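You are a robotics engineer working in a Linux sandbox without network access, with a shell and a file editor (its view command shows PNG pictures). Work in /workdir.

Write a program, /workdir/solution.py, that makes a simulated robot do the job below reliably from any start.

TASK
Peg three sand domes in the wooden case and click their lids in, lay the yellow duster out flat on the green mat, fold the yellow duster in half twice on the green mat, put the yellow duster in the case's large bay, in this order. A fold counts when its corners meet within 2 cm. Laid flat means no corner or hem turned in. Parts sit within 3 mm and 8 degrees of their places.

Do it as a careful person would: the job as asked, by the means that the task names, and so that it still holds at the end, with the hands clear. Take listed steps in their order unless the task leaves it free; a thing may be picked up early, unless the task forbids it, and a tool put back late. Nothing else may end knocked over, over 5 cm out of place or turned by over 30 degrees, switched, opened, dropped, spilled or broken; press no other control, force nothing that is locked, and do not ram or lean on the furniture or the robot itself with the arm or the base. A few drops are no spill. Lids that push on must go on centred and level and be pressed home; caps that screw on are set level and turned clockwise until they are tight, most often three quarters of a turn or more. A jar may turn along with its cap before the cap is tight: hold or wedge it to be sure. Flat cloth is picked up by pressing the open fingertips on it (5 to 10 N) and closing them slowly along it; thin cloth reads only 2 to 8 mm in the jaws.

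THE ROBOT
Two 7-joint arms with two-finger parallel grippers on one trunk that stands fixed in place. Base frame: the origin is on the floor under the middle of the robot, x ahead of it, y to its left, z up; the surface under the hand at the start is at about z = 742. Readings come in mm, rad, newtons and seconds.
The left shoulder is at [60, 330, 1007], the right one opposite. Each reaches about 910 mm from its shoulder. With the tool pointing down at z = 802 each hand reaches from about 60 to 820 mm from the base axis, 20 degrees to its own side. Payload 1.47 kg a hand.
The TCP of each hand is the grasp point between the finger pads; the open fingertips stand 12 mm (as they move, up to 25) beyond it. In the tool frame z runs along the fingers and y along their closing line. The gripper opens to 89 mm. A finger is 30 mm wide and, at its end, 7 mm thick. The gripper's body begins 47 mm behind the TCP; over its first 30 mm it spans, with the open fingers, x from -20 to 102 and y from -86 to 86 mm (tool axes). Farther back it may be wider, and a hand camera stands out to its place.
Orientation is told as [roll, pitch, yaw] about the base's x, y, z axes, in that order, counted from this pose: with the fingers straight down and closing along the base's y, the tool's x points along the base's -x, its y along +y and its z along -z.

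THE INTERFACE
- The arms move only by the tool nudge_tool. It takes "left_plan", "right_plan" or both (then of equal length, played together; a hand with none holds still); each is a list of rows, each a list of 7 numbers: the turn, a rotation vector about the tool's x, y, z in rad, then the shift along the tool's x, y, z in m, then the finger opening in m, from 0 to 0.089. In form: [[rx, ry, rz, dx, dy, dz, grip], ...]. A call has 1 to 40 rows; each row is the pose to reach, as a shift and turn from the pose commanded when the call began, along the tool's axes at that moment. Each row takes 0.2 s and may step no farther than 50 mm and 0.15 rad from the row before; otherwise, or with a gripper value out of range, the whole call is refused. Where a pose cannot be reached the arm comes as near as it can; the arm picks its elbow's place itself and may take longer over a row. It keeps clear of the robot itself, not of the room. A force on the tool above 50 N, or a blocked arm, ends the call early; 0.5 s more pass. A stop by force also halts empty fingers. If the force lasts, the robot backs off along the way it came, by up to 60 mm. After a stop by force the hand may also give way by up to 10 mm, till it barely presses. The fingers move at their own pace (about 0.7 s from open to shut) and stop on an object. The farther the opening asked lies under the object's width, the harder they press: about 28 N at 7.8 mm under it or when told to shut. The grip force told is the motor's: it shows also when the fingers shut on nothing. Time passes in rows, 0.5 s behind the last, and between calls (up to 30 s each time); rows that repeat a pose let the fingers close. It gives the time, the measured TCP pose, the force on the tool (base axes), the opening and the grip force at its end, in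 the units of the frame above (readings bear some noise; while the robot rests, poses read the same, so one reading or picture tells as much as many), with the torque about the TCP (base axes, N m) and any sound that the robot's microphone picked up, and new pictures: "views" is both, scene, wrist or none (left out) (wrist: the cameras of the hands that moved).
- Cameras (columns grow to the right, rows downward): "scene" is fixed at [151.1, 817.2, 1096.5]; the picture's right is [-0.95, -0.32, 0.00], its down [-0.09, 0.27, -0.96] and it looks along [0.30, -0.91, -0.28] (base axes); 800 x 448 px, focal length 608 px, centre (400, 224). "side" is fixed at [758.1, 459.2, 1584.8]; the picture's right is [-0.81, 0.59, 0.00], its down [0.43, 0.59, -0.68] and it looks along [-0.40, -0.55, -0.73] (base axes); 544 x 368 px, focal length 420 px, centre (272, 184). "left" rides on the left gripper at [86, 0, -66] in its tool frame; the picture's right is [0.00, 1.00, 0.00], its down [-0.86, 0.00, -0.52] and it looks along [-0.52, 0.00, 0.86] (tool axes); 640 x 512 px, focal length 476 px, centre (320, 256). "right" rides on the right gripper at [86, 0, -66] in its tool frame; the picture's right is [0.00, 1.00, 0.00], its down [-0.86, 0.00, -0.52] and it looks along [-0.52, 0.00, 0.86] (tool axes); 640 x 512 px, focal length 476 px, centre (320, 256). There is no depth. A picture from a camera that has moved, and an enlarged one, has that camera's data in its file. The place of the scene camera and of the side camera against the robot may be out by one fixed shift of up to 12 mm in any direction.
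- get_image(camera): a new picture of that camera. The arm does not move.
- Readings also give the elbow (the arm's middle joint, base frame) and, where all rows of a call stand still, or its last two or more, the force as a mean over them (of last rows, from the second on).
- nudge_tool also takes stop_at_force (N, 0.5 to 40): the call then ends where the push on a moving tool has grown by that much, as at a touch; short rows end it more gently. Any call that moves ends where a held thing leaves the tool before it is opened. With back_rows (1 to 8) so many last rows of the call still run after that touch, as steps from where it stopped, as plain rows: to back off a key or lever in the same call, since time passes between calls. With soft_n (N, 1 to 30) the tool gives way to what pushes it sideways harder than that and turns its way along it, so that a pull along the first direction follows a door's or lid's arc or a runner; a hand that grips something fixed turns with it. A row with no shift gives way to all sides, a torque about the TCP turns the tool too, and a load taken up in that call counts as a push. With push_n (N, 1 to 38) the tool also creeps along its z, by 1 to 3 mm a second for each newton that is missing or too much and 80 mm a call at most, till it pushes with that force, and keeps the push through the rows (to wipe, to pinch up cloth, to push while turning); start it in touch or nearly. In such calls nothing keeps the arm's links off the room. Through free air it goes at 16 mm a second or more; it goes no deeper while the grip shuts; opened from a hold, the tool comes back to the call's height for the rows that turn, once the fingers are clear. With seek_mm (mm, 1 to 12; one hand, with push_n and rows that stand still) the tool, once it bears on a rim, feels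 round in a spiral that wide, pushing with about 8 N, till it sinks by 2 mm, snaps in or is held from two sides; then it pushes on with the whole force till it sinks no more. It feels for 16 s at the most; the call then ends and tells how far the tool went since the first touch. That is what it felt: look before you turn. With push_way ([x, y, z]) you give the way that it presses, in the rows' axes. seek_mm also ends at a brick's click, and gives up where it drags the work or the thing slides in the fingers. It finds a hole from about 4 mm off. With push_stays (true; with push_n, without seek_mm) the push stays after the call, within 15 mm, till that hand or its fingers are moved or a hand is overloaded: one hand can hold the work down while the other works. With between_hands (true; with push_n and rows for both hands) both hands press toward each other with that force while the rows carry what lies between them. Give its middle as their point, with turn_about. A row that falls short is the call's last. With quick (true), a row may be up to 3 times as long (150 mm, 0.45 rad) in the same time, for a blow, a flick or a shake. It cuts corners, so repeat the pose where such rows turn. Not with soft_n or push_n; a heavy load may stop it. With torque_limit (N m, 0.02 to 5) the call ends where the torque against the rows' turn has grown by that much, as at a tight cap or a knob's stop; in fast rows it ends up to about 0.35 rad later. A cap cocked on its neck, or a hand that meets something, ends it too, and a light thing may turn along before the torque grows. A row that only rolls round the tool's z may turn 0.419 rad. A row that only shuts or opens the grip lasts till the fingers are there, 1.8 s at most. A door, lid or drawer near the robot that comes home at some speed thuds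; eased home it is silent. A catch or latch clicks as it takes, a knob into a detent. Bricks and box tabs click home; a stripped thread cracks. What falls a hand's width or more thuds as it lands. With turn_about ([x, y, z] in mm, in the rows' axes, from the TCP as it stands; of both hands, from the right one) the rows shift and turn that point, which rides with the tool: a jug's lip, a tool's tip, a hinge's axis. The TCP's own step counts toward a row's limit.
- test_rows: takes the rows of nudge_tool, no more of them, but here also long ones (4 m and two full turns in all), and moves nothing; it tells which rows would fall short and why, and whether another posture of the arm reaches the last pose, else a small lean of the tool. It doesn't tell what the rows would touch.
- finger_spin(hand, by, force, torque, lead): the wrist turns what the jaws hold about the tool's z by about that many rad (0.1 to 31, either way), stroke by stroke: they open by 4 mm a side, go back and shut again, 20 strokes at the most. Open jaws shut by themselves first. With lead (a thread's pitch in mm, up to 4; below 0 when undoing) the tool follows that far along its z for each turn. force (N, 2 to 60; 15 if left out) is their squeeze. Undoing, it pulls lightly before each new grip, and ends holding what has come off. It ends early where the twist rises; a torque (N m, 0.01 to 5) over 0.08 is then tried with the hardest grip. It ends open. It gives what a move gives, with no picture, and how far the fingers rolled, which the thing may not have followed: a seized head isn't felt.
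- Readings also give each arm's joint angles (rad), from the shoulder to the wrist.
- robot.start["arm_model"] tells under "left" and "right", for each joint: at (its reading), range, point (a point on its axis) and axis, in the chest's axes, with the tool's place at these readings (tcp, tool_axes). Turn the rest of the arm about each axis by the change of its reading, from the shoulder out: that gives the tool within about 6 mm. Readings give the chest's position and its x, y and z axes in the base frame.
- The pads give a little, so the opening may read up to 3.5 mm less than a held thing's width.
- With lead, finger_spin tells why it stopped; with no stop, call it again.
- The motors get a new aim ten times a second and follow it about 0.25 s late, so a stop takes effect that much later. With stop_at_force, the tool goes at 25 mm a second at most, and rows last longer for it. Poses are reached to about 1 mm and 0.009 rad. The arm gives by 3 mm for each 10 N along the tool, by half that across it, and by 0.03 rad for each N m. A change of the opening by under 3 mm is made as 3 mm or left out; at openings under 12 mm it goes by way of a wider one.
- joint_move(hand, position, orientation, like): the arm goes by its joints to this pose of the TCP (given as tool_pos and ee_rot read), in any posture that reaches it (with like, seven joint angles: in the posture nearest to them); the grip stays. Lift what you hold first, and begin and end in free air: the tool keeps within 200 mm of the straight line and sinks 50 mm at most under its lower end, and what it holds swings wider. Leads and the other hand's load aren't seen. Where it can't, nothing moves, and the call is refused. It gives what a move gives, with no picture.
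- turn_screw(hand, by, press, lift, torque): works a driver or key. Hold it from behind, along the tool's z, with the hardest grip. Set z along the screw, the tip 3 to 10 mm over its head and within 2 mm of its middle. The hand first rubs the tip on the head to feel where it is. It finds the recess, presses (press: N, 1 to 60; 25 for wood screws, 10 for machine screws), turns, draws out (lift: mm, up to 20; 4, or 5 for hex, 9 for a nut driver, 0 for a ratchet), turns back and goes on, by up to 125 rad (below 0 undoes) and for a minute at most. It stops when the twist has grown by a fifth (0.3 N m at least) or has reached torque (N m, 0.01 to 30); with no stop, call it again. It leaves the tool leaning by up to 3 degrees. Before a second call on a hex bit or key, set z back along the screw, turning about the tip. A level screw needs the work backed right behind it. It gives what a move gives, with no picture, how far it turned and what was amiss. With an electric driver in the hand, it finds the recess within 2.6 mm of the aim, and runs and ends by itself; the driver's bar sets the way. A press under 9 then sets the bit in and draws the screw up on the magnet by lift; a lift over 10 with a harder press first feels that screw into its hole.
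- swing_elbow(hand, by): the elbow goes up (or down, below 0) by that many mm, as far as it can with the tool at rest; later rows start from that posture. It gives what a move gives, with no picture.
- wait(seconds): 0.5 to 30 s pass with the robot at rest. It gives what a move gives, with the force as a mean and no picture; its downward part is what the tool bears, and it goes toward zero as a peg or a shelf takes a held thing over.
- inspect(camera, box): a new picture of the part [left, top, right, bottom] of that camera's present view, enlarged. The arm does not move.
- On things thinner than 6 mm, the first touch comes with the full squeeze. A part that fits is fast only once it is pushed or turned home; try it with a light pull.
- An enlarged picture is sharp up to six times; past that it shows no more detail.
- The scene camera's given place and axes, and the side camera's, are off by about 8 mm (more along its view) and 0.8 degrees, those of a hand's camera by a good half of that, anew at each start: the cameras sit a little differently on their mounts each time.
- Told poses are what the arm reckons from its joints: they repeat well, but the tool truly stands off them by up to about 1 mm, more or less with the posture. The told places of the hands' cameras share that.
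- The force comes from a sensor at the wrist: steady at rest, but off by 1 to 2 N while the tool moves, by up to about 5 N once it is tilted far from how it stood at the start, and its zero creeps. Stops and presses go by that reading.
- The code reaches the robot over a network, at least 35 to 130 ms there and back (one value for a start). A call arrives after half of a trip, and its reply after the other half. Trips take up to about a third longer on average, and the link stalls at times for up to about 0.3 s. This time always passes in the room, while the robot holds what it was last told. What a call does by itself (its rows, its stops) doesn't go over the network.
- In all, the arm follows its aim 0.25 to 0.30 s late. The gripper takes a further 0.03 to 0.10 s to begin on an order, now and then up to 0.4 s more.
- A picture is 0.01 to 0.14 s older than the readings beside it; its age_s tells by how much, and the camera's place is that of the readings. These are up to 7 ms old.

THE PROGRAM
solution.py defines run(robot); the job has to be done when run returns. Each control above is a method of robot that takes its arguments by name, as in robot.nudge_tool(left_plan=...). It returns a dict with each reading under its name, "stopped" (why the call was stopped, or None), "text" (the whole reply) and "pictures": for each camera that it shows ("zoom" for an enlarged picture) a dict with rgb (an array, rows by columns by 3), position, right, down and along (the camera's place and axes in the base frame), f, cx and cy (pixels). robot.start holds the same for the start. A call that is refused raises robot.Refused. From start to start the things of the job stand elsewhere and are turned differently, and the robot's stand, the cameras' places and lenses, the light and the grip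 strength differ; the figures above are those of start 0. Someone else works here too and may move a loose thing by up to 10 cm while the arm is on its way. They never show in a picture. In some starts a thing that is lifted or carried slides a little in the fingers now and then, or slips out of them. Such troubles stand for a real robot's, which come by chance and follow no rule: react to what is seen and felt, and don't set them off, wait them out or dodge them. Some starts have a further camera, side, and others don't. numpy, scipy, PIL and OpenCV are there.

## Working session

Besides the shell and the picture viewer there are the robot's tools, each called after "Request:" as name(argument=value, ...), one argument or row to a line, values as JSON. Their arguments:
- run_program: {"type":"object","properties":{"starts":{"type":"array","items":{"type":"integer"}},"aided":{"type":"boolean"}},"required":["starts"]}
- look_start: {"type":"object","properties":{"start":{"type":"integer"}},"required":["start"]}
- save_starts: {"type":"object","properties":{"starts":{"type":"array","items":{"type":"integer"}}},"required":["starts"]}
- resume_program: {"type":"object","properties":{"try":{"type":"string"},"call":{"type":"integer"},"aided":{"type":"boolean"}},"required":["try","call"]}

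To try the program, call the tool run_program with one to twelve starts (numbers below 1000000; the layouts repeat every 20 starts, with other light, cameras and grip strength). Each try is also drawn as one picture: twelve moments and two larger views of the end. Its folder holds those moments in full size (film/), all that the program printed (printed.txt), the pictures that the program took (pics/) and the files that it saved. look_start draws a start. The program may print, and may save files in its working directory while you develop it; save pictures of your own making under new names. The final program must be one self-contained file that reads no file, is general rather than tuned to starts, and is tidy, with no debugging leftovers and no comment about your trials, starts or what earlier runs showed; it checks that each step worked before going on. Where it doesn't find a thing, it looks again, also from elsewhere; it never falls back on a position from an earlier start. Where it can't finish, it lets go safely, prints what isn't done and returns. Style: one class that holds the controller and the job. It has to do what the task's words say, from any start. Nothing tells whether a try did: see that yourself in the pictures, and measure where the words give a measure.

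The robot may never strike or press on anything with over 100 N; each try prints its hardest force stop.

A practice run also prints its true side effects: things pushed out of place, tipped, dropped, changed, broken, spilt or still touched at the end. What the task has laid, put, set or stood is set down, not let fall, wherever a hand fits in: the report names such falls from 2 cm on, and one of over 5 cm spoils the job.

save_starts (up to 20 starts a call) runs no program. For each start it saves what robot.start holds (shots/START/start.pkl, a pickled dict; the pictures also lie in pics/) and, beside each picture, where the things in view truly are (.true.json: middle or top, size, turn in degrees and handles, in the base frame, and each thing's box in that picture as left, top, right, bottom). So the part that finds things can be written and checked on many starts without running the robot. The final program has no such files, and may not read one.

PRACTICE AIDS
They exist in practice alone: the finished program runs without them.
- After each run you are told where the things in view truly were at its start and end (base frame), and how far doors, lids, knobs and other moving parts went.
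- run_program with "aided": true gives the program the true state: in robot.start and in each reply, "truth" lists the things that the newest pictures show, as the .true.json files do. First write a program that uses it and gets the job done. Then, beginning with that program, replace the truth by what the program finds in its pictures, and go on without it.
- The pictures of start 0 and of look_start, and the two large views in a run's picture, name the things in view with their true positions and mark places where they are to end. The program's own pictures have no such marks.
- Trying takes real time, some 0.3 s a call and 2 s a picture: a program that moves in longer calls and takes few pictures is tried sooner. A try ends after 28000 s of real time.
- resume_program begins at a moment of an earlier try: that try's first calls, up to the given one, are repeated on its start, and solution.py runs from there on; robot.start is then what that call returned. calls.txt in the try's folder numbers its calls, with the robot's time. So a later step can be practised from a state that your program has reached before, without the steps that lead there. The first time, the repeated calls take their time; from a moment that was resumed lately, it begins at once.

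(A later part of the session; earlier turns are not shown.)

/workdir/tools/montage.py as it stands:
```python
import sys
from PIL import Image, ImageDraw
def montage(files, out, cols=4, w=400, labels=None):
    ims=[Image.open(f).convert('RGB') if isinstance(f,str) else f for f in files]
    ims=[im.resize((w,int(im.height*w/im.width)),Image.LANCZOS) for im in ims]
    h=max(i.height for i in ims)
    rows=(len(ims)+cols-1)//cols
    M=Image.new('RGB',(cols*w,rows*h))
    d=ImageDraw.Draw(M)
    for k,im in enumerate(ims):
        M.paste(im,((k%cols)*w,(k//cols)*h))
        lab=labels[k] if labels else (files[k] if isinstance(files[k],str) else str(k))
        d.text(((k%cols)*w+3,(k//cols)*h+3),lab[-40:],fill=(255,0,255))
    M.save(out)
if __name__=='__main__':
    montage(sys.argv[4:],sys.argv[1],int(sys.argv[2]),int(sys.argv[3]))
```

View /workdir/tmp/m.png

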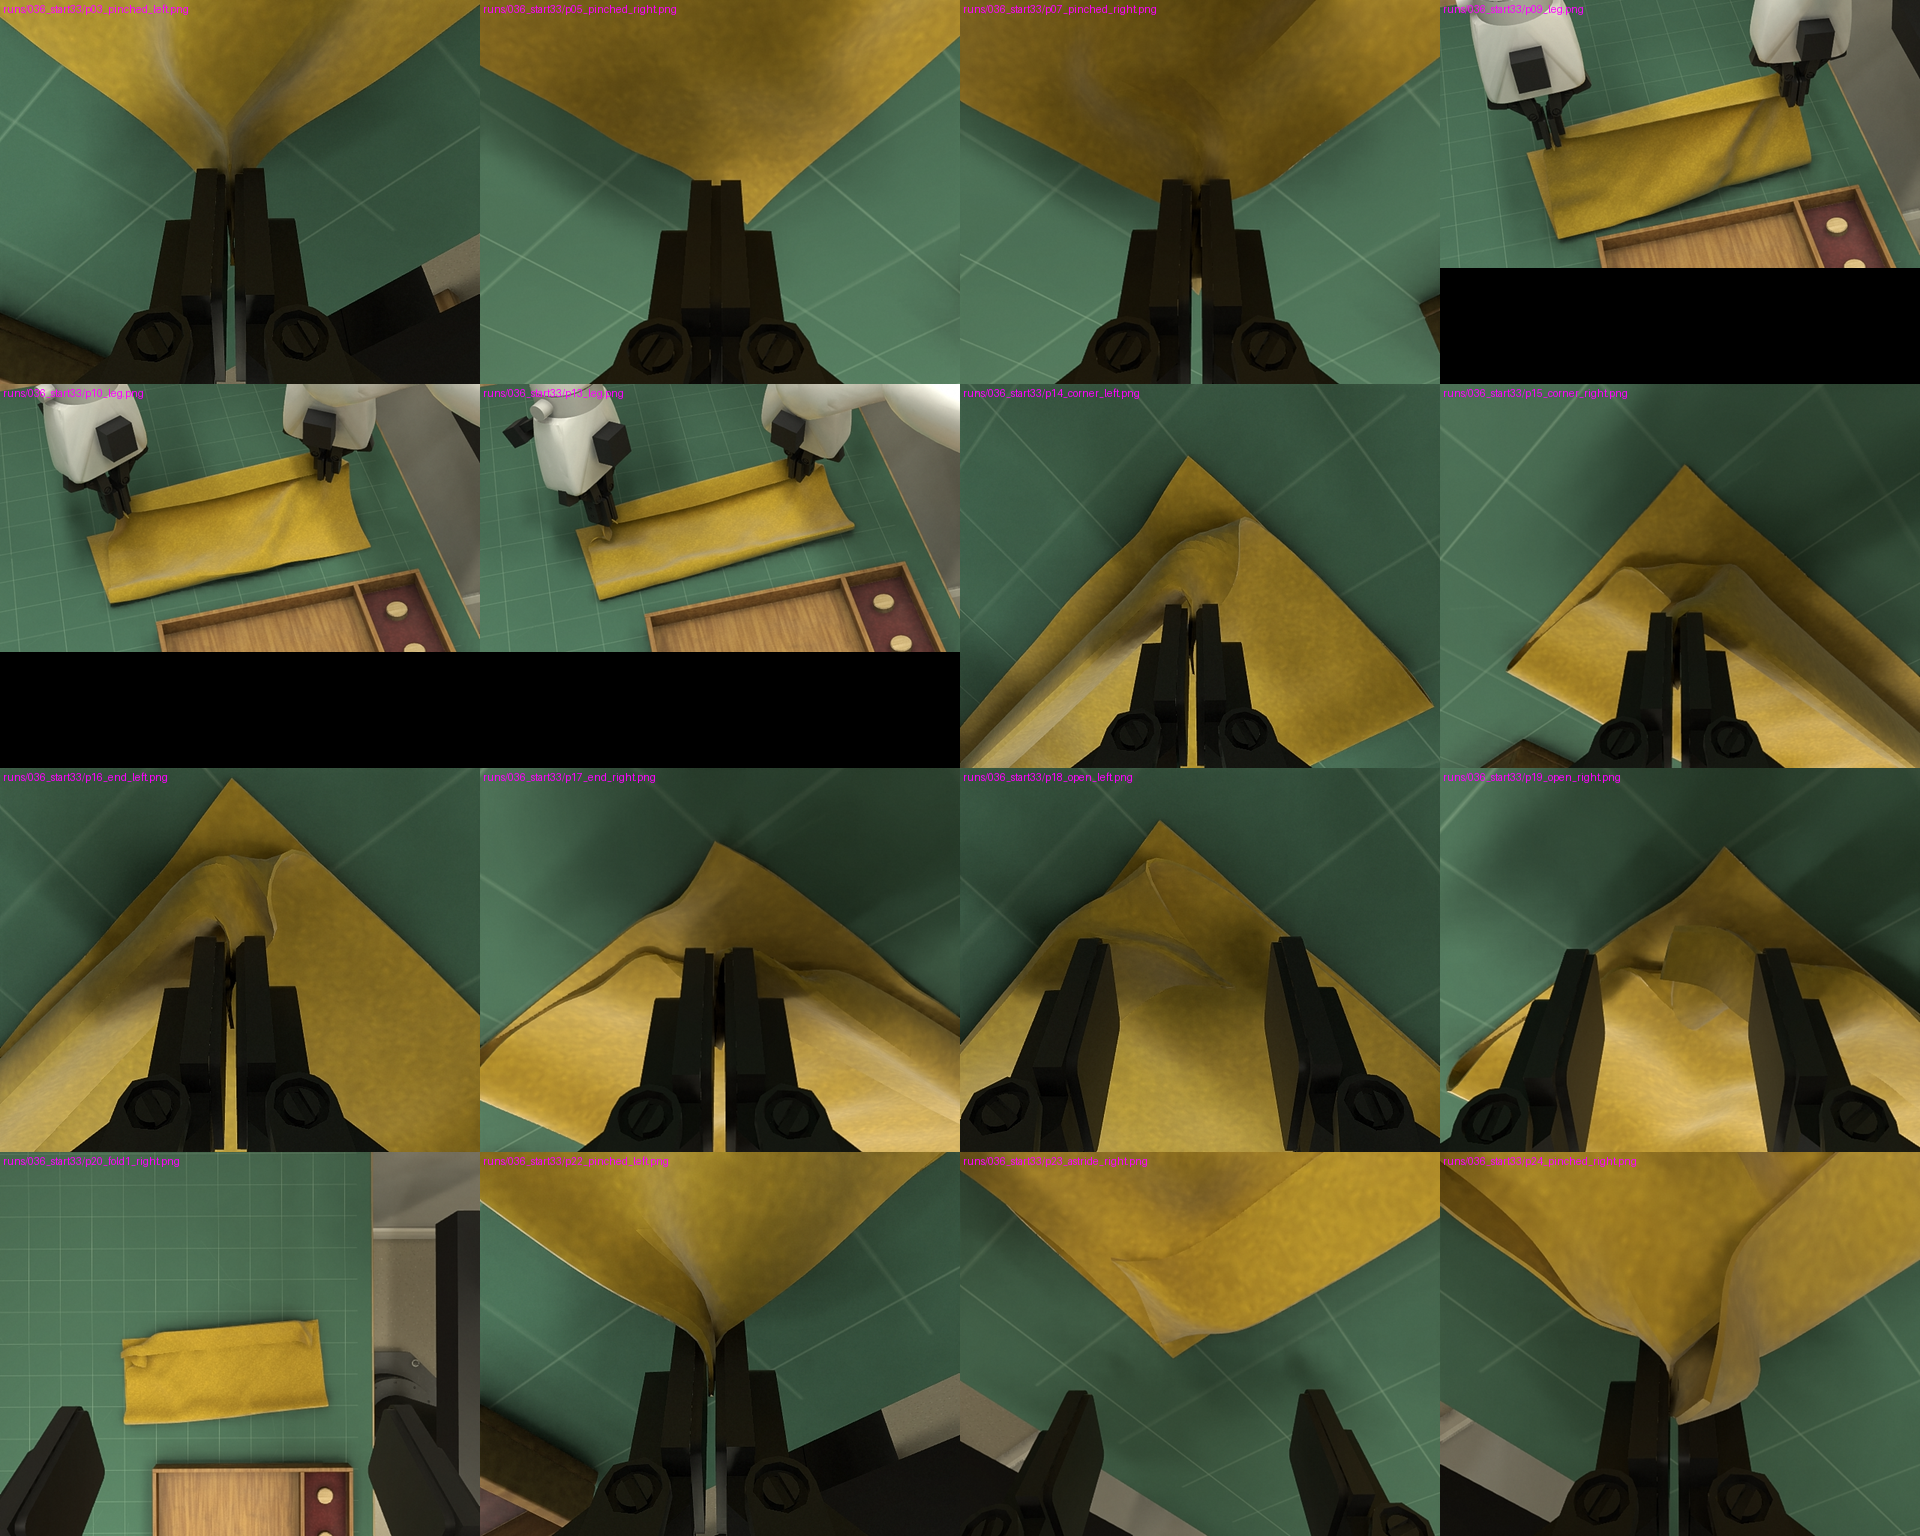

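```bash
cd /workdir; d=runs/036_start33; python3 tools/montage.py tmp/m.png 4 480 $d/p26*.png $d/p27*.png $d/p30*.png $d/p31*.png $d/p33*.png $d/p34*.png $d/p35*.png $d/p36*.png $d/p38*.png $d/p40*.png $d/p42*.png $d/p44*.png $d/p46*.png $d/p47*.png $d/p48*.png $d/p53*.png; cat tmp/e_fold_031.py
```

```text
    # ------------------------------------------------------------------ the duster: folding and stowing

    @staticmethod
    def corner_of(outline, guess, onward, outward, within=(55, 55)):
        """The corner of an outline near guess that points these two ways; None if it has none there."""
        points = (outline - guess) @ np.stack([onward, outward], 1)
        points = points[(abs(points) < within).all(1)]
        if len(points) < 15:
            return None
        back = points[points.sum(1).argmax()] - points
        edges = [points[(back[:, 1 - k] > 2) & (back[:, 1 - k] < 32) & (back[:, k] < 9), k] for k in (0, 1)]
        return guess + np.percentile(edges[0], 80) * onward + np.percentile(edges[1], 80) * outward if min(map(len, edges)) > 3 else None

    def outline_seen(self, hand, name=None):
        """Where a hand's camera sees the duster border on the mat, taking it to lie flat."""
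        pic = self.picture(hand, name)
        mask = self.duster_mask(pic)
        if mask is None:
            return np.zeros((0, 2))
        red, _, _ = self.tints(pic)
        beside_mat = cv2.dilate(((red < 0.15) & (mask == 0)).astype(np.uint8), np.ones((9, 9), np.uint8))
        pixels = np.concatenate(cv2.findContours(mask, cv2.RETR_EXTERNAL, cv2.CHAIN_APPROX_NONE)[0])[:, 0]
        pixels = pixels[(pixels > 1).all(1) & (pixels < np.array(mask.shape[::-1]) - 2).all(1) & (beside_mat[pixels[:, 1], pixels[:, 0]] > 0)]
        return on_plane(pic, pixels, TABLE + 2)[:, :2]

    def hem_of(self, square, way, layers):
        """The side of the duster that faces this way, and the spots where the hands take it. Loose corners are
        pinched from beside, which leaves no flap along the hem to turn under; a crease is pinched from its end."""
        k = int(np.argmax((square.corners + np.roll(square.corners, -1, 0)) @ way))
        ends = np.roll(square.corners, -k, 0)[:2]
        inward = perp(unit(ends[1] - ends[0]))
        hem = SimpleNamespace(inward=inward, across=perp(inward), length=square.sides[1 - k % 2::2].mean(), corners={}, spots={}, yaws={}, layers=layers)
        hem.across = hem.across * np.sign(hem.across @ [-1, 1])
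        opening, gap, cant = self.mode['scoop'][layers]
        for h, end, s in zip(HANDS, sorted(ends, key=lambda end: -end @ hem.across), (1, -1)):
            corner = self.corner_of(square.line, end, -inward, s * hem.across)
            hem.corners[h] = corner = end if corner is None else corner
            into, along, inset = (-s * hem.across, inward, 16) if layers == 1 or s > 0 else (inward, hem.across, 22)
            hem.spots[h] = self.spot(corner + along * inset + into * (opening / 2 - gap), bearing(along), into, opening, cant=cant, anchored=True, spread=True)
            easy = self.easy_yaw(h, corner)
            hem.yaws[h] = easy + wrap(bearing(along) - easy)
        return hem

    @staticmethod
    def pose_at(tip, attitude, opening=0):
        """The pose, or array of poses, with the fingertips' lowest edge at tip."""
        axes = axes_of(attitude)
        return SimpleNamespace(place=tip - axes[..., 2] * tip_length(opening) + UP * 15 * abs(axes[..., 2, :1]), attitude=attitude)

    def stance(self, tips, yaws, cants, weights=(1, 1)):
        """The most upright attitudes in which both hands pass through these fingertip places clear of each other and
        the room, and what they cost. A hand may lean along its pads, and across them by one of its cants."""
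        choices = []
        for h, weight in zip(HANDS, weights):
            attitudes = np.array([(yaws[h], *(lean * heading(yaws[h]) + cant)) for lean, cant in itertools.product(np.arange(-16, 17) * 0.05, cants[h])])
            poses = self.pose_at(np.tile(tips[h], (len(attitudes), 1)), np.repeat(attitudes, len(tips[h]), 0))
            lack = self.misfit(h, poses.place, poses.attitude).reshape(len(attitudes), -1).max(1)
            balls = self.arm(h, poses.place, poses.attitude).balls.reshape(len(attitudes), len(tips[h]), -1, 3)
            cost = weight * (attitudes[:, 1:] ** 2).sum(1) + lack / 15
            best = np.argsort(cost)[:50]
            choices.append((attitudes[best], cost[best], balls[best]))
        (left, left_cost, a), (right, right_cost, b) = choices
        gap = (norm(a[:, None, :, :, None] - b[None, :, :, None]) - RADII[:, None] - RADII).min((2, 3, 4))
        cost = left_cost[:, None] + right_cost + np.maximum(12 - gap, 0) / 20
        i, k = np.unravel_index(cost.argmin(), cost.shape)
        return SimpleNamespace(cost=cost[i, k], gap=gap[i, k], tips=tips, attitudes={'left': left[i], 'right': right[k]})

    def plan_legs(self, hem, route, origin, inward):
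        """The stances for a route that lays a hem down with its left corner at origin. For a hand that holds so far
        from the hem, the route gives legs of fingertip places: how far inward from origin, and how high."""
        turn = wrap(bearing(inward) - bearing(hem.inward))
        frame = np.r_[origin, bearing(inward)]
        held = {h: local(spot.shut, np.r_[hem.corners['left'], bearing(hem.inward)]) for h, spot in hem.spots.items()}
        legs = {h: [np.array([at(placed([u, held[h][1]], frame), z) for u, z in leg]) for leg in route(held[h][0])] for h in HANDS}
        yaws = {h: hem.yaws[h] + turn for h in HANDS}
        count = len(legs['left'])
        return [self.stance({h: legs[h][k] for h in HANDS}, yaws,
                            {h: np.outer([0, 0.15, -0.15, 0.3, -0.3, 0.5, -0.5] if k < count - 1 else [0], perp(heading(yaws[h]))) for h in HANDS})
                for k in range(count)]

    def take_hem(self, hem, legs):
        """Pinches all layers of a hem up with both hands, standing so that they can follow these legs."""
        spots = hem.spots
        taking = self.stance({h: np.array([at(spot.xy, TABLE), at(spot.shut, TABLE + 25)]) for h, spot in spots.items()}, hem.yaws,
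                             {h: [spot.inward * spot.cant] for h, spot in spots.items()}, (20 if hem.layers > 1 else 3, 3))
        self.log('PLAN', *map(self.brief, [taking] + legs), sep='\n    ')  #dbg
        if max(stance.cost for stance in [taking] + legs) > 3:
            raise Trouble('the duster is out of reach')
        ways = {h: [self.pose_at(taking.tips[h][0], taking.attitudes[h], spots[h].opening)]
                   + [self.pose_at(leg.tips[h][-1], leg.attitudes[h]) for leg in legs] for h in HANDS}
        if self.mode['film']: self.true_corners('before')  #dbg
        self.pinch(spots, ways, tries=1)
        if self.mode['film']: self.true_corners('pinched'); [self.zoom(h, self.fingertip(h), 45, 'pinched') for h in HANDS]  #dbg
        for h, spot in spots.items():
            lying = local(self.outline_seen(h, 'lifted'), np.r_[hem.corners[h], bearing(spot.inward)])
            self.log('behind', h, np.round(lying[abs(lying[:, 1]) < 40, 0].min(initial=99)))  #dbg
            if hem.layers > 1 and ((lying[:, 0] < 8) & (abs(lying[:, 1]) < 40)).sum() > 30:
                self.log('LAYER LEFT')  #dbg

    def carry(self, leg, **options):
        self.play({h: [(place, leg.attitudes[h], None) for place in self.pose_at(leg.tips[h], leg.attitudes[h]).place] for h in HANDS}, **options)
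        if not all(self.holds(h) for h in HANDS):
            raise Trouble('the duster slipped')

    def fold(self, square, origin, inward, layers):
        """Hangs the duster by one hem, lays its lower half out from origin on and brings that hem back over it,
        aiming at the corners that the hands see there."""
        hem = self.hem_of(square, -inward, layers)
        half, breadth = hem.length / 2, norm(hem.corners['left'] - hem.corners['right'])
        across = perp(inward) * np.sign(perp(inward) @ hem.across)

        hang = TABLE + hem.length - self.mode['shelf'][layers]

        def route(held):
            arm = half - held
            return [[(-10, hang - 120), (-75, hang + 12)], [(-75, hang + 2), (20, hang - 16), (80, hang - 32)],
                    [(145, hang - 75), (half + 30, TABLE + arm - 35), (half - 0.25 * arm, TABLE + 0.65 * arm)], [(held + 45, TABLE + 48)],
                    [(held + 4, TABLE + 24), (held, TABLE + 10 + 4 * layers)]]

        legs = self.plan_legs(hem, route, origin, inward)
        self.take_hem(hem, legs)
        for attempt in range(4):
            for leg, hold in zip(legs, (3, 0, 0, 1)):
                self.carry(leg, step=30, hold=hold)
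                if self.mode['film'] and leg is not legs[3]: self.true_corners('leg'); self.peek(at(origin + inward * 40 - across * breadth / 2, TABLE + 100), 200, 'leg')  #dbg
            left = self.corner_of(self.outline_seen('left', 'corner'), origin + inward * 40, -inward, across, (100, 30))
            right = self.corner_of(self.outline_seen('right', 'corner'), origin + inward * 40 - across * breadth, -inward, -across, (100, 30))
            self.log('corners', np.round(origin), round(breadth), left, right)  #dbg
            if self.mode['film']: self.true_corners('look')  #dbg
            if left is None or right is None:
                dragged = -40
            else:
                dragged = ((left + right) / 2 - origin) @ inward
                if abs(norm(left - right) - breadth) < 14 and abs((left - right) @ inward) < 20 and dragged < 35:
                    break
            self.log('RELAY', round(dragged))  #dbg
            hang -= dragged / 4.5
            legs = self.plan_legs(hem, route, origin, inward)
        else:
            raise Trouble('the lower corners do not lie out')
        across = unit(left - right)
        inward = perp(across) * np.sign(perp(across) @ inward)
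        self.carry(self.plan_legs(hem, lambda held: route(held)[-1:], left if layers > 1 else (left + right + across * breadth) / 2, inward)[0], step=14, hold=1)
        self.say('end', HANDS)  #dbg
        if self.mode['film']: self.true_corners('end')  #dbg
        self.release(hem.spots, -inward)

    def stow(self, square):
        """Hangs the folded duster by its near hems and lays it in the bay from the far wall on."""
        inward = heading(self.case[2])
        hem = self.hem_of(square, -inward, 4)
        origin = placed([BAY_OFFSET - hem.length / 2, norm(hem.corners['left'] - hem.corners['right']) / 2], self.case)

        def route(held):
            hang = CASE_FLOOR + hem.length - held
            return [[(hem.length - 20, hang + 55)], [(hem.length + 5, hang + 20), (hem.length - 35, hang - 10)],
                    [(held + 45, hang - 60), (held + 6, CASE_FLOOR + 34), (held, CASE_FLOOR + 20)]]

        legs = self.plan_legs(hem, route, origin, inward)
        self.take_hem(hem, legs)
        self.play({h: [(self.place[h] + at(hem.inward * u, z), None, None) for u, z in ((15, 60), (60, hem.length + 10))] for h in HANDS}, step=25)
        if self.mode['film']: self.true_corners('up'); self.peek(self.fingertip('left') - UP * 80, 110, 'up')  #dbg
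        for leg, step in zip(legs, (25, 15, 15)):
            self.carry(leg, step=step, hold=2)
            if self.mode['film']: self.true_corners('leg'); self.peek(at(self.case[:2] + [40, 0], TABLE + 60), 130, 'leg')  #dbg
        self.say('end', HANDS)  #dbg
        self.release(hem.spots, -inward)
```

View /workdir/tmp/m.png

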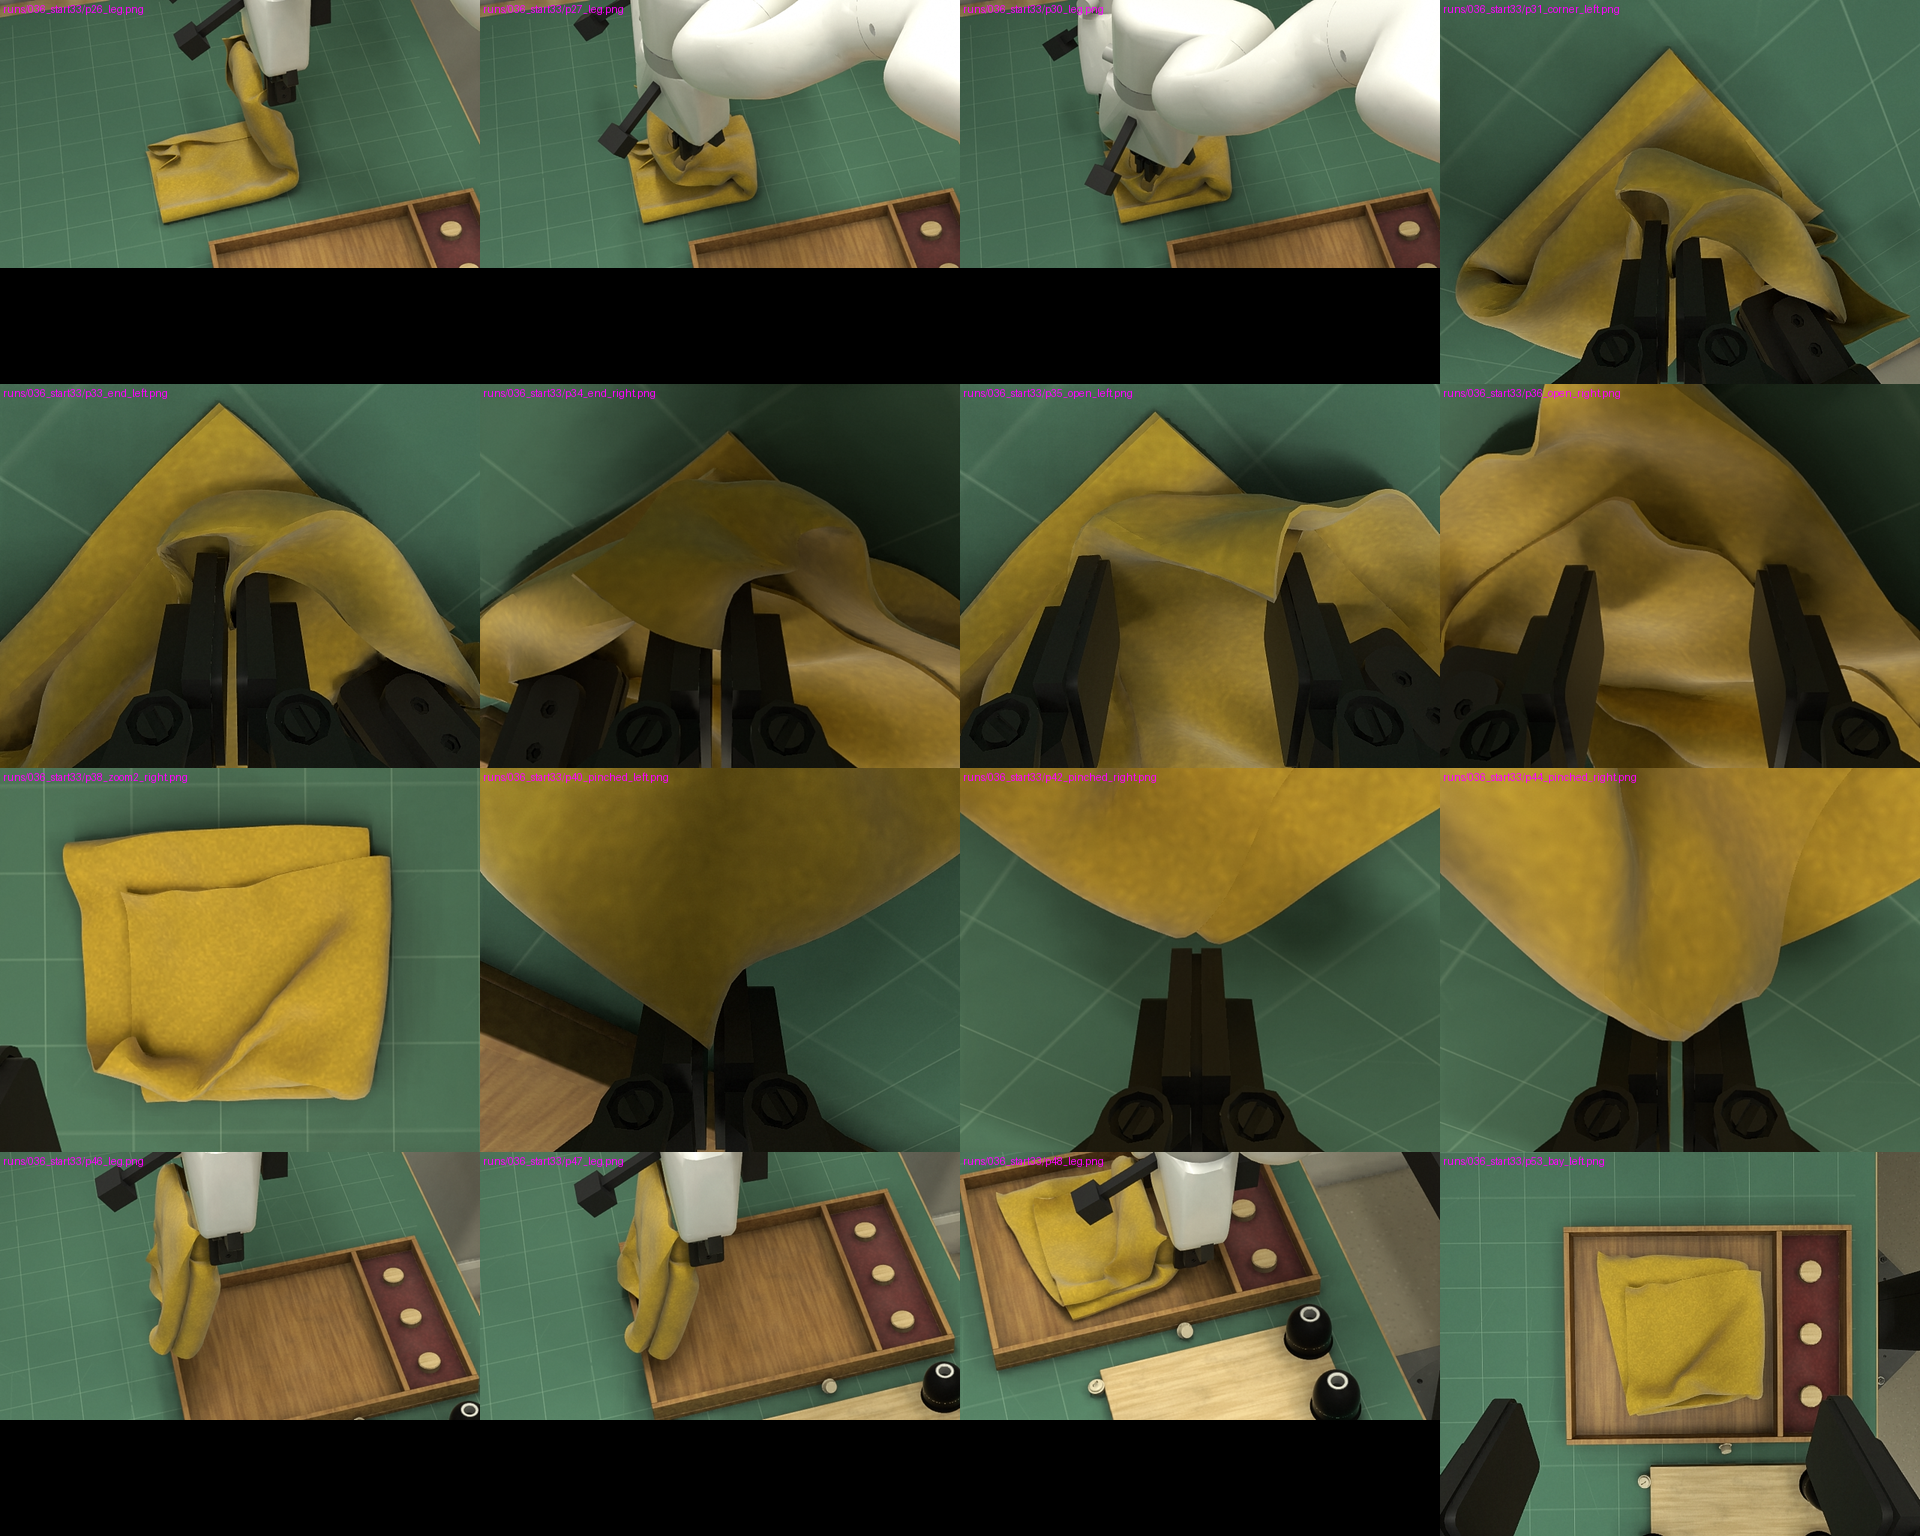

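```bash
cd /workdir; cp src/e_fold.py tmp/e_fold_036.py; diff tmp/e_fold_031.py tmp/e_fold_033.py; for r in 031 032 033; do echo == $r; grep -v "PIC\|cost\|PLAN" runs/${r}_start33/log.txt | cut -c1-220 | awk '/GAPS fold1/{print; exit} {print}'; done; sed -n 110,120p runs/031_start33/calls.txt | cut -c1-150
```

```text
28,29c28,29
<         """The side of the duster that faces this way, and the spots where the hands take it. Loose corners are
<         pinched from beside, which leaves no flap along the hem to turn under; a crease is pinched from its end."""
---
>         """The side of the duster that faces this way, and the spots where the hands take it. A loose hem is pinched
>         from beside, which leaves no flap along it to turn under; the last crease is pinched along its length."""
33,34c33,34
<         hem = SimpleNamespace(inward=inward, across=perp(inward), length=square.sides[1 - k % 2::2].mean(), corners={}, spots={}, yaws={}, layers=layers)
<         hem.across = hem.across * np.sign(hem.across @ [-1, 1])
---
>         hem = SimpleNamespace(inward=inward, across=perp(inward) * np.sign(perp(inward) @ [-1, 1]), layers=layers,
>                               length=square.sides[1 - k % 2::2].mean(), corners={}, spots={}, yaws={})
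39c39
<             into, along, inset = (-s * hem.across, inward, 16) if layers == 1 or s > 0 else (inward, hem.across, 22)
---
>             into, along, inset = (-s * hem.across, inward, 16) if layers < 4 else (inward, -s * hem.across, 24)
42c42,43
<             hem.yaws[h] = easy + wrap(bearing(along) - easy)
---
>             hem.yaws[h] = easy + wrap(bearing(along) - easy, np.pi if (h, layers) == ('right', 2) else 2 * np.pi)
>         hem.breadth = norm(hem.corners['left'] - hem.corners['right'])
72d72
<         turn = wrap(bearing(inward) - bearing(hem.inward))
76,80c76,79
<         yaws = {h: hem.yaws[h] + turn for h in HANDS}
<         count = len(legs['left'])
<         return [self.stance({h: legs[h][k] for h in HANDS}, yaws,
<                             {h: np.outer([0, 0.15, -0.15, 0.3, -0.3, 0.5, -0.5] if k < count - 1 else [0], perp(heading(yaws[h]))) for h in HANDS})
<                 for k in range(count)]
---
>         yaws = {h: hem.yaws[h] + wrap(bearing(inward) - bearing(hem.inward)) for h in HANDS}
>         cants = {h: np.outer([0, 0.08, -0.08, 0.15, -0.15, 0.3, -0.3, 0.5, -0.5], perp(heading(yaws[h]))) for h in HANDS}
>         return [self.stance(dict(zip(HANDS, tips)), yaws, cants, (1, 1) if tips[0][-1, 2] > TABLE + 35 else (4, 4))
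>                 for tips in zip(*legs.values())]
105a105,125
>     def lower_hem(self, hem, origin, inward):
>         """Where the hands see the hem lie that they are to meet: its left corner, and the way inward from it.
>         None if it does not lie out straight."""
>         across = perp(inward) * np.sign(perp(inward) @ hem.across)
>         outline = self.outline_seen('left', 'corner')
>         left = self.corner_of(outline, origin + inward * 40, -inward, across, (100, 30 if hem.layers == 1 else 70))
>         if left is None:
>             return None
>         if hem.layers == 1:
>             right = self.corner_of(self.outline_seen('right', 'corner'), origin + inward * 40 - across * hem.breadth, -inward, -across, (100, 30))
>             if right is None or abs(norm(left - right) - hem.breadth) > 14:
>                 return None
>             along, left = unit(left - right), (left + right + unit(left - right) * hem.breadth) / 2
>         else:
>             aside, off = (left - outline) @ across, abs((left - outline) @ inward)
>             edge = outline[(aside > 8) & (aside < 120) & (off < 6 + 0.35 * aside)]
>             if len(edge) < 20 or np.ptp(edge @ across) < 50:
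>                 return None
>             along = cv2.fitLine(edge.astype(np.float32), cv2.DIST_L1, 0, 0.01, 0.01)[:2, 0].astype(float)
>         return left, perp(along) * np.sign(perp(along) @ inward)
> 
110,113c130
<         half, breadth = hem.length / 2, norm(hem.corners['left'] - hem.corners['right'])
<         across = perp(inward) * np.sign(perp(inward) @ hem.across)
< 
<         hang = TABLE + hem.length - self.mode['shelf'][layers]
---
>         half, asked, first = hem.length / 2, (origin, inward), 0
116,119c133,136
<             arm = half - held
<             return [[(-10, hang - 120), (-75, hang + 12)], [(-75, hang + 2), (20, hang - 16), (80, hang - 32)],
<                     [(145, hang - 75), (half + 30, TABLE + arm - 35), (half - 0.25 * arm, TABLE + 0.65 * arm)], [(held + 45, TABLE + 48)],
<                     [(held + 4, TABLE + 24), (held, TABLE + 10 + 4 * layers)]]
---
>             hang, arm = TABLE + hem.length - held - self.mode['shelf'][layers], half - held
>             return [[(-40, hang - 120), (-105, hang + 12)], [(-105, hang + 2), (-10, hang - 16), (50, hang - 32), (115, hang - 75)],
>                     [(half + 10, TABLE + arm - 30), (half - 0.35 * arm, TABLE + 0.72 * arm)], [(held + 30, TABLE + 72)],
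>                     [(held + 4, TABLE + 44)], [(held, TABLE + 12 + 4 * layers)]]
123,124c140,141
<         for attempt in range(4):
<             for leg, hold in zip(legs, (3, 0, 0, 1)):
---
>         for attempt in range(6):
>             for leg, hold in list(zip(legs, (3, 0, 0, 1)))[first:]:
126,129c143,145
<                 if self.mode['film'] and leg is not legs[3]: self.true_corners('leg'); self.peek(at(origin + inward * 40 - across * breadth / 2, TABLE + 100), 200, 'leg')  #dbg
<             left = self.corner_of(self.outline_seen('left', 'corner'), origin + inward * 40, -inward, across, (100, 30))
<             right = self.corner_of(self.outline_seen('right', 'corner'), origin + inward * 40 - across * breadth, -inward, -across, (100, 30))
<             self.log('corners', np.round(origin), round(breadth), left, right)  #dbg
---
>                 if self.mode['film'] and leg is not legs[3]: self.true_corners('leg'); self.peek(at(origin + inward * 40 - hem.across * hem.breadth / 2, TABLE + 100), 200, 'leg')  #dbg
>             seen = self.lower_hem(hem, origin, inward)
>             self.log('corners', np.round(origin), round(hem.breadth), seen and (np.round(seen[0]), np.round(seen[1], 2)))  #dbg
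131,132c147,149
<             if left is None or right is None:
<                 dragged = -40
---
>             if seen is None or norm(seen[0] - asked[0]) > 80 or seen[1] @ asked[1] < 0.95:
>                 (origin, inward), first, settled = asked, 0, False
>                 self.log('RELAY')  #dbg
134,138c151,153
<                 dragged = ((left + right) / 2 - origin) @ inward
<                 if abs(norm(left - right) - breadth) < 14 and abs((left - right) @ inward) < 20 and dragged < 35:
<                     break
<             self.log('RELAY', round(dragged))  #dbg
<             hang -= dragged / 4.5
---
>                 onward, aside = local(seen[0], np.r_[origin, bearing(inward)])
>                 settled = onward < 25 and abs(aside) < 20 and abs(cross(seen[1], inward)) < 0.12
>                 (origin, inward), first = seen, 2
139a155,156
>             if settled:
>                 break
142,144c159,163
<         across = unit(left - right)
<         inward = perp(across) * np.sign(perp(across) @ inward)
<         self.carry(self.plan_legs(hem, lambda held: route(held)[-1:], left if layers > 1 else (left + right + across * breadth) / 2, inward)[0], step=14, hold=1)
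---
>         self.carry(legs[4], step=14, hold=1)
>         origin, inward = self.lower_hem(hem, origin, inward) or (origin, inward)
>         self.log('corners', np.round(origin), np.round(inward, 2))  #dbg
>         if self.mode['film']: self.true_corners('look')  #dbg
>         self.carry(self.plan_legs(hem, lambda held: route(held)[-1:], origin + self.mode['off'][layers], inward)[0], step=14, hold=1)
146,147c165,185
<         if self.mode['film']: self.true_corners('end')  #dbg
<         self.release(hem.spots, -inward)
---
>         if self.mode['film']: self.true_corners('end'); [self.zoom(h, self.fingertip(h), 50, 'end') for h in HANDS]  #dbg
>         if layers == 1:
>             self.release(hem.spots, -inward)
>         else:
>             self.drop(hem.spots)
> 
>     def drop(self, spots):
>         """Opens the outer fingers just over the place, so that what stood in the jaws springs out, and strokes it flat."""
>         for h in ('left', 'right'):
>             spot = spots[h]
>             start, out = self.place[h], self.outward(h, spot)
>             out = at(unit(out[:2]), 0)
>             self.play({h: [(start + out * w / 2, None, w) for w in (16, 32, 48)]}, hold=1)
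>             if self.mode['film']: self.true_corners('open'); self.zoom(h, self.fingertip(h), 50, 'open')  #dbg
>             if self.mode['stroke']:
>                 start = self.place[h]
>                 self.play({h: [(start - UP * 8, None, None)]}, step=8)
>                 self.play({h: [(start - UP * 9 + out * 30, None, None)]}, step=8)
>                 self.say('stroked', [h])  #dbg
>                 if self.mode['film']: self.true_corners('stroked'); self.zoom(h, self.fingertip(h), 50, 'stroked')  #dbg
>         self.lift(list(spots), 45)
150,151c188,189
<         """Hangs the folded duster by its near hems and lays it in the bay from the far wall on."""
<         inward = heading(self.case[2])
---
>         """Hangs the folded duster by its last crease and lays it in the bay from the near wall on."""
>         inward = -heading(self.case[2])
153c191
<         origin = placed([BAY_OFFSET - hem.length / 2, norm(hem.corners['left'] - hem.corners['right']) / 2], self.case)
---
>         origin = placed([BAY_OFFSET + hem.length / 2, hem.breadth / 2], self.case)
157,158c195,196
<             return [[(hem.length - 20, hang + 55)], [(hem.length + 5, hang + 20), (hem.length - 35, hang - 10)],
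<                     [(held + 45, hang - 60), (held + 6, CASE_FLOOR + 34), (held, CASE_FLOOR + 20)]]
---
>             return [[(hem.length - 20, hang + 55)], [(hem.length + 12, hang + 20), (hem.length - 25, hang - 10)],
>                     [(held + 45, hang - 55), (held + 6, CASE_FLOOR + 30), (held, CASE_FLOOR + 16)]]
162c200
<         self.play({h: [(self.place[h] + at(hem.inward * u, z), None, None) for u, z in ((15, 60), (60, hem.length + 10))] for h in HANDS}, step=25)
---
>         self.play({h: [(self.place[h] + at(hem.inward * u, z), None, None) for u, z in ((15, 50), (80, hem.length - 5))] for h in HANDS}, step=25)
168c206,208
<         self.release(hem.spots, -inward)
---
>         self.play({h: [(self.place[h] + self.outward(h, spot) * w / 2, None, w) for w in (16, 32, 44)] for h, spot in hem.spots.items()}, hold=1)
>         if self.mode['film']: self.true_corners('open'); [self.zoom(h, self.fingertip(h), 60, 'open') for h in HANDS]  #dbg
>         self.lift(HANDS, 45)
== 031
 125.9   TRUE corners [[688, -514, 743], [376, -509, 746], [376, -180, 748], [687, -178, 744]] open 1.0 top 751.0 dist [312, 329, 311, 336, 457, 454]
 125.9 SHAPE flat area 103607 ('sides', [314.0, 333.0, 312.0, 330.0], 'wavy', 3, 'blunt', [0.0, 3.0, 2.0, 4.0], 'skew', 7)
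 125.9
 125.9   TRUE before [[688, -514, 1], [376, -509, 4], [376, -180, 6], [687, -178, 2]]
 132.8 press l [405.9, -191.5, 769.7] o[-1.58, -0.0, -0.2] F[-1.5, 1.3, 7.3] w40.2 ff1.3 | r [658.0, -194.7, 769.3] o[-1.58, 0.0, 0.15] F[-2.2, -1.1, 8.2] w39.9 ff1.1
 135.8 shut l [424.2, -191.7, 770.2] o[-1.58, 0.01, -0.2] F[-0.9, -0.5, 4.6] w2.4 ff23.9 | r [638.9, -194.7, 770.0] o[-1.58, 0.0, 0.15] F[0.2, 0.2, 4.2] w2.4 ff24.2
 136.9 lifted l [424.1, -189.8, 792.1] o[-1.58, 0.0, -0.2] F[-0.5, -0.2, 0.0] w2.4 ff24.2 | r [637.6, -194.7, 792.4] o[-1.58, -0.0, 0.15] F[-0.9, -0.1, 0.3] w2.4 ff23.4
 136.9   TRUE pinched [[692, -508, 1], [376, -507, 1], [421, -180, 7], [646, -178, 11]]
 136.9 behind left 39.0
 136.9 behind right 49.0
 141.5   TRUE leg [[684, -144, 19], [376, -116, 12], [411, -86, 279], [635, -87, 280]]
 144.5   TRUE leg [[687, -222, 1], [378, -204, 1], [416, -243, 233], [635, -243, 236]]
 148.4   TRUE leg [[688, -229, 7], [375, -213, 1], [417, -293, 82], [636, -290, 87]]
 151.0 corners [ 365. -175.] 313 [ 371.57509583 -213.61400863] [ 687.91345504 -228.39090907]
 151.0   TRUE look [[688, -229, 7], [375, -213, 1], [413, -222, 32], [636, -222, 34]]
 151.0 RELAY 46
 156.3   TRUE leg [[673, -121, 8], [390, -124, 1], [408, -84, 270], [635, -87, 270]]
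 159.2   TRUE leg [[688, -197, 2], [378, -188, 1], [418, -242, 223], [635, -243, 225]]
 163.1   TRUE leg [[689, -210, 8], [375, -198, 1], [417, -292, 82], [636, -289, 87]]
 165.0 corners [ 365. -175.] 313 [ 372.77469404 -198.90641271] [ 689.15466451 -209.74249461]
 165.0   TRUE look [[689, -210, 8], [375, -198, 1], [413, -222, 32], [636, -222, 34]]
 167.6 end l [424.3, -211.1, 784.2] o[-1.61, -0.01, -0.25] F[-0.8, -0.3, 0.4] w2.4 ff23.7 | r [637.4, -224.7, 781.8] o[-1.61, 0.0, 0.1] F[-0.6, 0.1, 0.2] w2.4 ff23.9
 167.6   TRUE end [[690, -209, 4], [375, -199, 1], [419, -205, 2], [650, -211, 3]]
 171.9   TRUE open [[686, -209, 2], [366, -205, 0], [376, -205, 1], [683, -209, 4]]
 178.3   TRUE corners [[685, -209, 745], [369, -201, 743], [378, -202, 745], [682, -209, 746]] open 0.51 top 754.0 dist [316, 9, 304, 3, 307, 313]
 178.3 SHAPE fold1 area 52912 ('sides', [317.0, 166.0, 317.0, 167.0], 'wavy', 3, 'blunt', [1.0, 1.0, 2.0, 2.0], 'skew', 3)
 178.3 GAPS fold1 [[156, -4, 3], [-160, 4, 1], [-150, 3, 3], [154, -4, 4]] near [3.0, 9.0, 9.0, 3.0] max 316
== 032
 180.0   TRUE corners [[685, -209, 745], [369, -201, 743], [378, -202, 745], [682, -209, 746]] open 0.51 top 754.0 dist [316, 9, 304, 3, 307, 313]
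 180.0 SHAPE flat area 52929 ('sides', [318.0, 166.0, 317.0, 167.0], 'wavy', 2, 'blunt', [1.0, 2.0, 3.0, 2.0], 'skew', 3)
 180.0
 180.0   TRUE before [[685, -209, 3], [369, -201, 1], [378, -202, 3], [682, -209, 4]]
 186.9 press l [385.4, -214.0, 767.7] o[-6.31, 0.0, -0.07] F[-2.1, 3.3, 8.9] w38.8 ff1.9 | r [377.9, -346.5, 768.2] o[-4.74, 0.06, 0.04] F[-3.0, 1.1, 8.8] w38.8 ff2.4
 190.0 shut l [384.7, -233.8, 769.0] o[-6.31, 0.0, -0.08] F[0.2, -0.9, 3.3] w3.5 ff23.0 | r [395.5, -346.1, 770.6] o[-4.74, 0.08, 0.05] F[-0.7, 1.5, 0.8] w2.1 ff18.4
 191.0 lifted l [384.4, -231.9, 791.6] o[-6.31, 0.0, -0.07] F[0.0, -2.0, -0.1] w3.5 ff22.7 | r [395.9, -346.2, 795.2] o[-4.74, 0.08, 0.05] F[-0.7, 2.1, 0.1] w2.1 ff18.5
 191.0   TRUE pinched [[677, -204, 3], [375, -233, 29], [380, -232, 26], [673, -205, 4]]
 191.0 behind left 42.0
 191.0 behind right 34.0
 195.7   TRUE leg [[314, -155, 1], [291, -182, 277], [297, -181, 273], [323, -150, 9]]
 199.2   TRUE leg [[402, -154, 1], [511, -182, 189], [516, -180, 186], [425, -137, 1]]
 201.9   TRUE leg [[399, -157, 1], [518, -183, 98], [524, -182, 95], [421, -136, 1]]
 203.8 corners [ 405. -150.] 167 (array([ 398., -136.]), array([1.  , 0.07]))
 203.8   TRUE look [[399, -157, 1], [456, -183, 54], [462, -181, 51], [421, -136, 1]]
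 206.4 end l [423.6, -167.2, 786.7] o[-6.21, -0.1, -0.01] F[0.4, -2.1, -0.5] w3.5 ff22.7 | r [445.7, -281.1, 786.5] o[-4.64, -0.01, 0.1] F[-0.8, 2.4, 0.1] w2.1 ff18.8
 206.4   TRUE end [[375, -162, 1], [412, -168, 26], [417, -166, 22], [394, -137, 1]]
 211.6   TRUE open [[375, -160, 1], [402, -147, 3], [412, -150, 12], [394, -136, 1]]
 217.3   TRUE corners [[375, -159, 743], [401, -146, 745], [413, -144, 749], [394, -136, 743]] open 0.28 top 764.0 dist [29, 12, 21, 29, 41, 12]
 217.3 SHAPE fold2 area 28781 ('sides', [168.0, 165.0, 170.0, 183.0], 'wavy', 19, 'blunt', [22.0, 7.0, 2.0, 2.0], 'skew', 12)
 217.3 GAPS fold2 [[-21, -13, 1], [5, 0, 3], [17, 2, 7], [-2, 10, 1]] near [29.0, 12.0, 13.0, 12.0] max 41
 217.3
 217.3   TRUE before [[375, -159, 1], [401, -146, 3], [413, -144, 7], [394, -136, 1]]
 224.3 press l [387.2, -154.3, 767.9] o[-6.04, 0.02, -0.1] F[-2.1, 2.7, 8.4] w45.1 ff1.7 | r [418.8, -280.7, 768.4] o[-4.48, 0.1, 0.02] F[-2.8, -0.3, 7.5] w44.4 ff1.9
 232.0 shut l [392.2, -173.8, 769.7] o[-6.05, 0.02, -0.1] F[-0.5, 0.0, 1.7] w6.6 ff2.9 | r [439.1, -275.7, 771.3] o[-4.48, 0.11, 0.03] F[-1.6, 0.5, 1.6] w8.0 ff2.6
 233.6 shut l [392.0, -173.9, 772.2] o[-6.05, 0.02, -0.1] F[-0.3, -0.5, 0.4] w3.5 ff23.9 | r [438.8, -275.6, 774.4] o[-4.48, 0.11, 0.03] F[-0.8, 0.7, 1.6] w4.9 ff22.6
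 234.6 lifted l [392.1, -173.8, 797.5] o[-6.05, 0.02, -0.1] F[-0.5, -0.2, 0.0] w3.5 ff23.4 | r [437.8, -275.9, 798.9] o[-4.48, 0.11, 0.03] F[-0.5, 0.5, -0.2] w4.5 ff22.9
 234.6   TRUE pinched [[381, -176, 45], [407, -171, 38], [420, -156, 62], [408, -171, 28]]
 234.6 behind left 50.0
 234.6 behind right 33.0
 238.7   TRUE up [[439, -163, 229], [464, -157, 222], [483, -128, 227], [466, -157, 212]]
 242.5   TRUE leg [[559, 96, 204], [586, 97, 198], [607, 121, 203], [588, 98, 188]]
 245.4   TRUE leg [[544, 97, 138], [571, 97, 132], [593, 120, 137], [573, 98, 122]]
 249.2   TRUE leg [[443, 96, 41], [469, 97, 34], [486, 121, 51], [471, 97, 24]]
 249.2 end l [454.5, 94.9, 792.8] o[-6.28, 0.0, 0.0] F[0.3, -0.9, 0.3] w3.5 ff24.0 | r [481.0, -14.1, 794.4] o[-4.71, 0.0, 0.1] F[-1.4, 1.4, -0.6] w4.5 ff22.6
 253.8   TRUE open [[440, 102, 19], [465, 112, 21], [476, 125, 24], [467, 100, 7]]
 258.8 GAPS bay [[-22, -8, 19], [3, 2, 22], [14, 14, 23], [4, -10, 7]] near [27.0, 16.0, 16.0, 19.0] max 42
== 033
 180.1   TRUE corners [[685, -209, 745], [369, -201, 743], [378, -202, 745], [682, -209, 746]] open 0.51 top 754.0 dist [316, 9, 304, 3, 307, 313]
 180.1 SHAPE flat area 52860 ('sides', [318.0, 166.0, 317.0, 167.0], 'wavy', 2, 'blunt', [2.0, 1.0, 2.0, 3.0], 'skew', 2)
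 180.1
 180.1   TRUE before [[685, -209, 3], [369, -201, 1], [378, -202, 3], [682, -209, 4]]
 187.3 press l [385.1, -214.5, 767.9] o[-6.31, -0.0, -0.08] F[-2.4, 2.8, 9.0] w38.5 ff1.7 | r [381.2, -355.2, 767.8] o[-3.17, 0.0, 0.08] F[-4.7, -1.0, 9.0] w38.8 ff1.7
 195.0 shut l [384.9, -232.8, 769.0] o[-6.31, -0.0, -0.09] F[-0.1, 0.5, 3.3] w1.8 ff22.1 | r [381.5, -336.2, 769.7] o[-3.17, 0.0, 0.08] F[-0.7, 0.1, 0.3] w0.0 ff11.8
 196.0 lifted l [384.7, -231.9, 792.2] o[-6.31, -0.01, -0.08] F[-0.2, -0.2, 0.1] w1.8 ff21.4 | r [382.0, -336.4, 794.3] o[-3.17, 0.0, 0.08] F[-0.3, 0.5, -0.1] w0.0 ff11.3
 196.0 MISS ['right']
Traceback (most recent call last):
  File "solution.py", line 1945, in run
    job.test()
    ~~~~~~~~^^
  File "solution.py", line 1935, in test
    self.fold_test(self.show('flat'), 1)
    ~~~~~~~~~~~~~~^^^^^^^^^^^^^^^^^^^^^^
  File "solution.py", line 1917, in fold_test
    self.fold(square, np.array([max(self.near_x + 60, self.mat[0] + 100), self.left_y - 30]), np.array([1.0, 0]), 2)
    ~~~~~~~~~^^^^^^^^^^^^^^^^^^^^^^^^^^^^^^^^^^^^^^^^^^^^^^^^^^^^^^^^^^^^^^^^^^^^^^^^^^^^^^^^^^^^^^^^^^^^^^^^^^^^^^^
  File "solution.py", line 1776, in fold
    self.take_hem(hem, legs)
    ~~~~~~~~~~~~~^^^^^^^^^^^
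  File "solution.py", line 1729, in take_hem
    self.pinch(spots, ways, tries=1)
    ~~~~~~~~~~^^^^^^^^^^^^^^^^^^^^^^
  File "solution.py", line 1322, in pinch
    raise Trouble('a pinch missed')
<run_path>.Trouble: a pinch missed

110 168.9 s nudge_tool
111 170.3 s nudge_tool
112 171.9 s nudge_tool
113 172.0 s get_image
114 172.1 s inspect
115 172.4 s inspect
116 174.7 s nudge_tool
117 178.3 s nudge_tool
118 178.3 s get_image
119 179.0 s get_image
120 182.5 s nudge_tool
```

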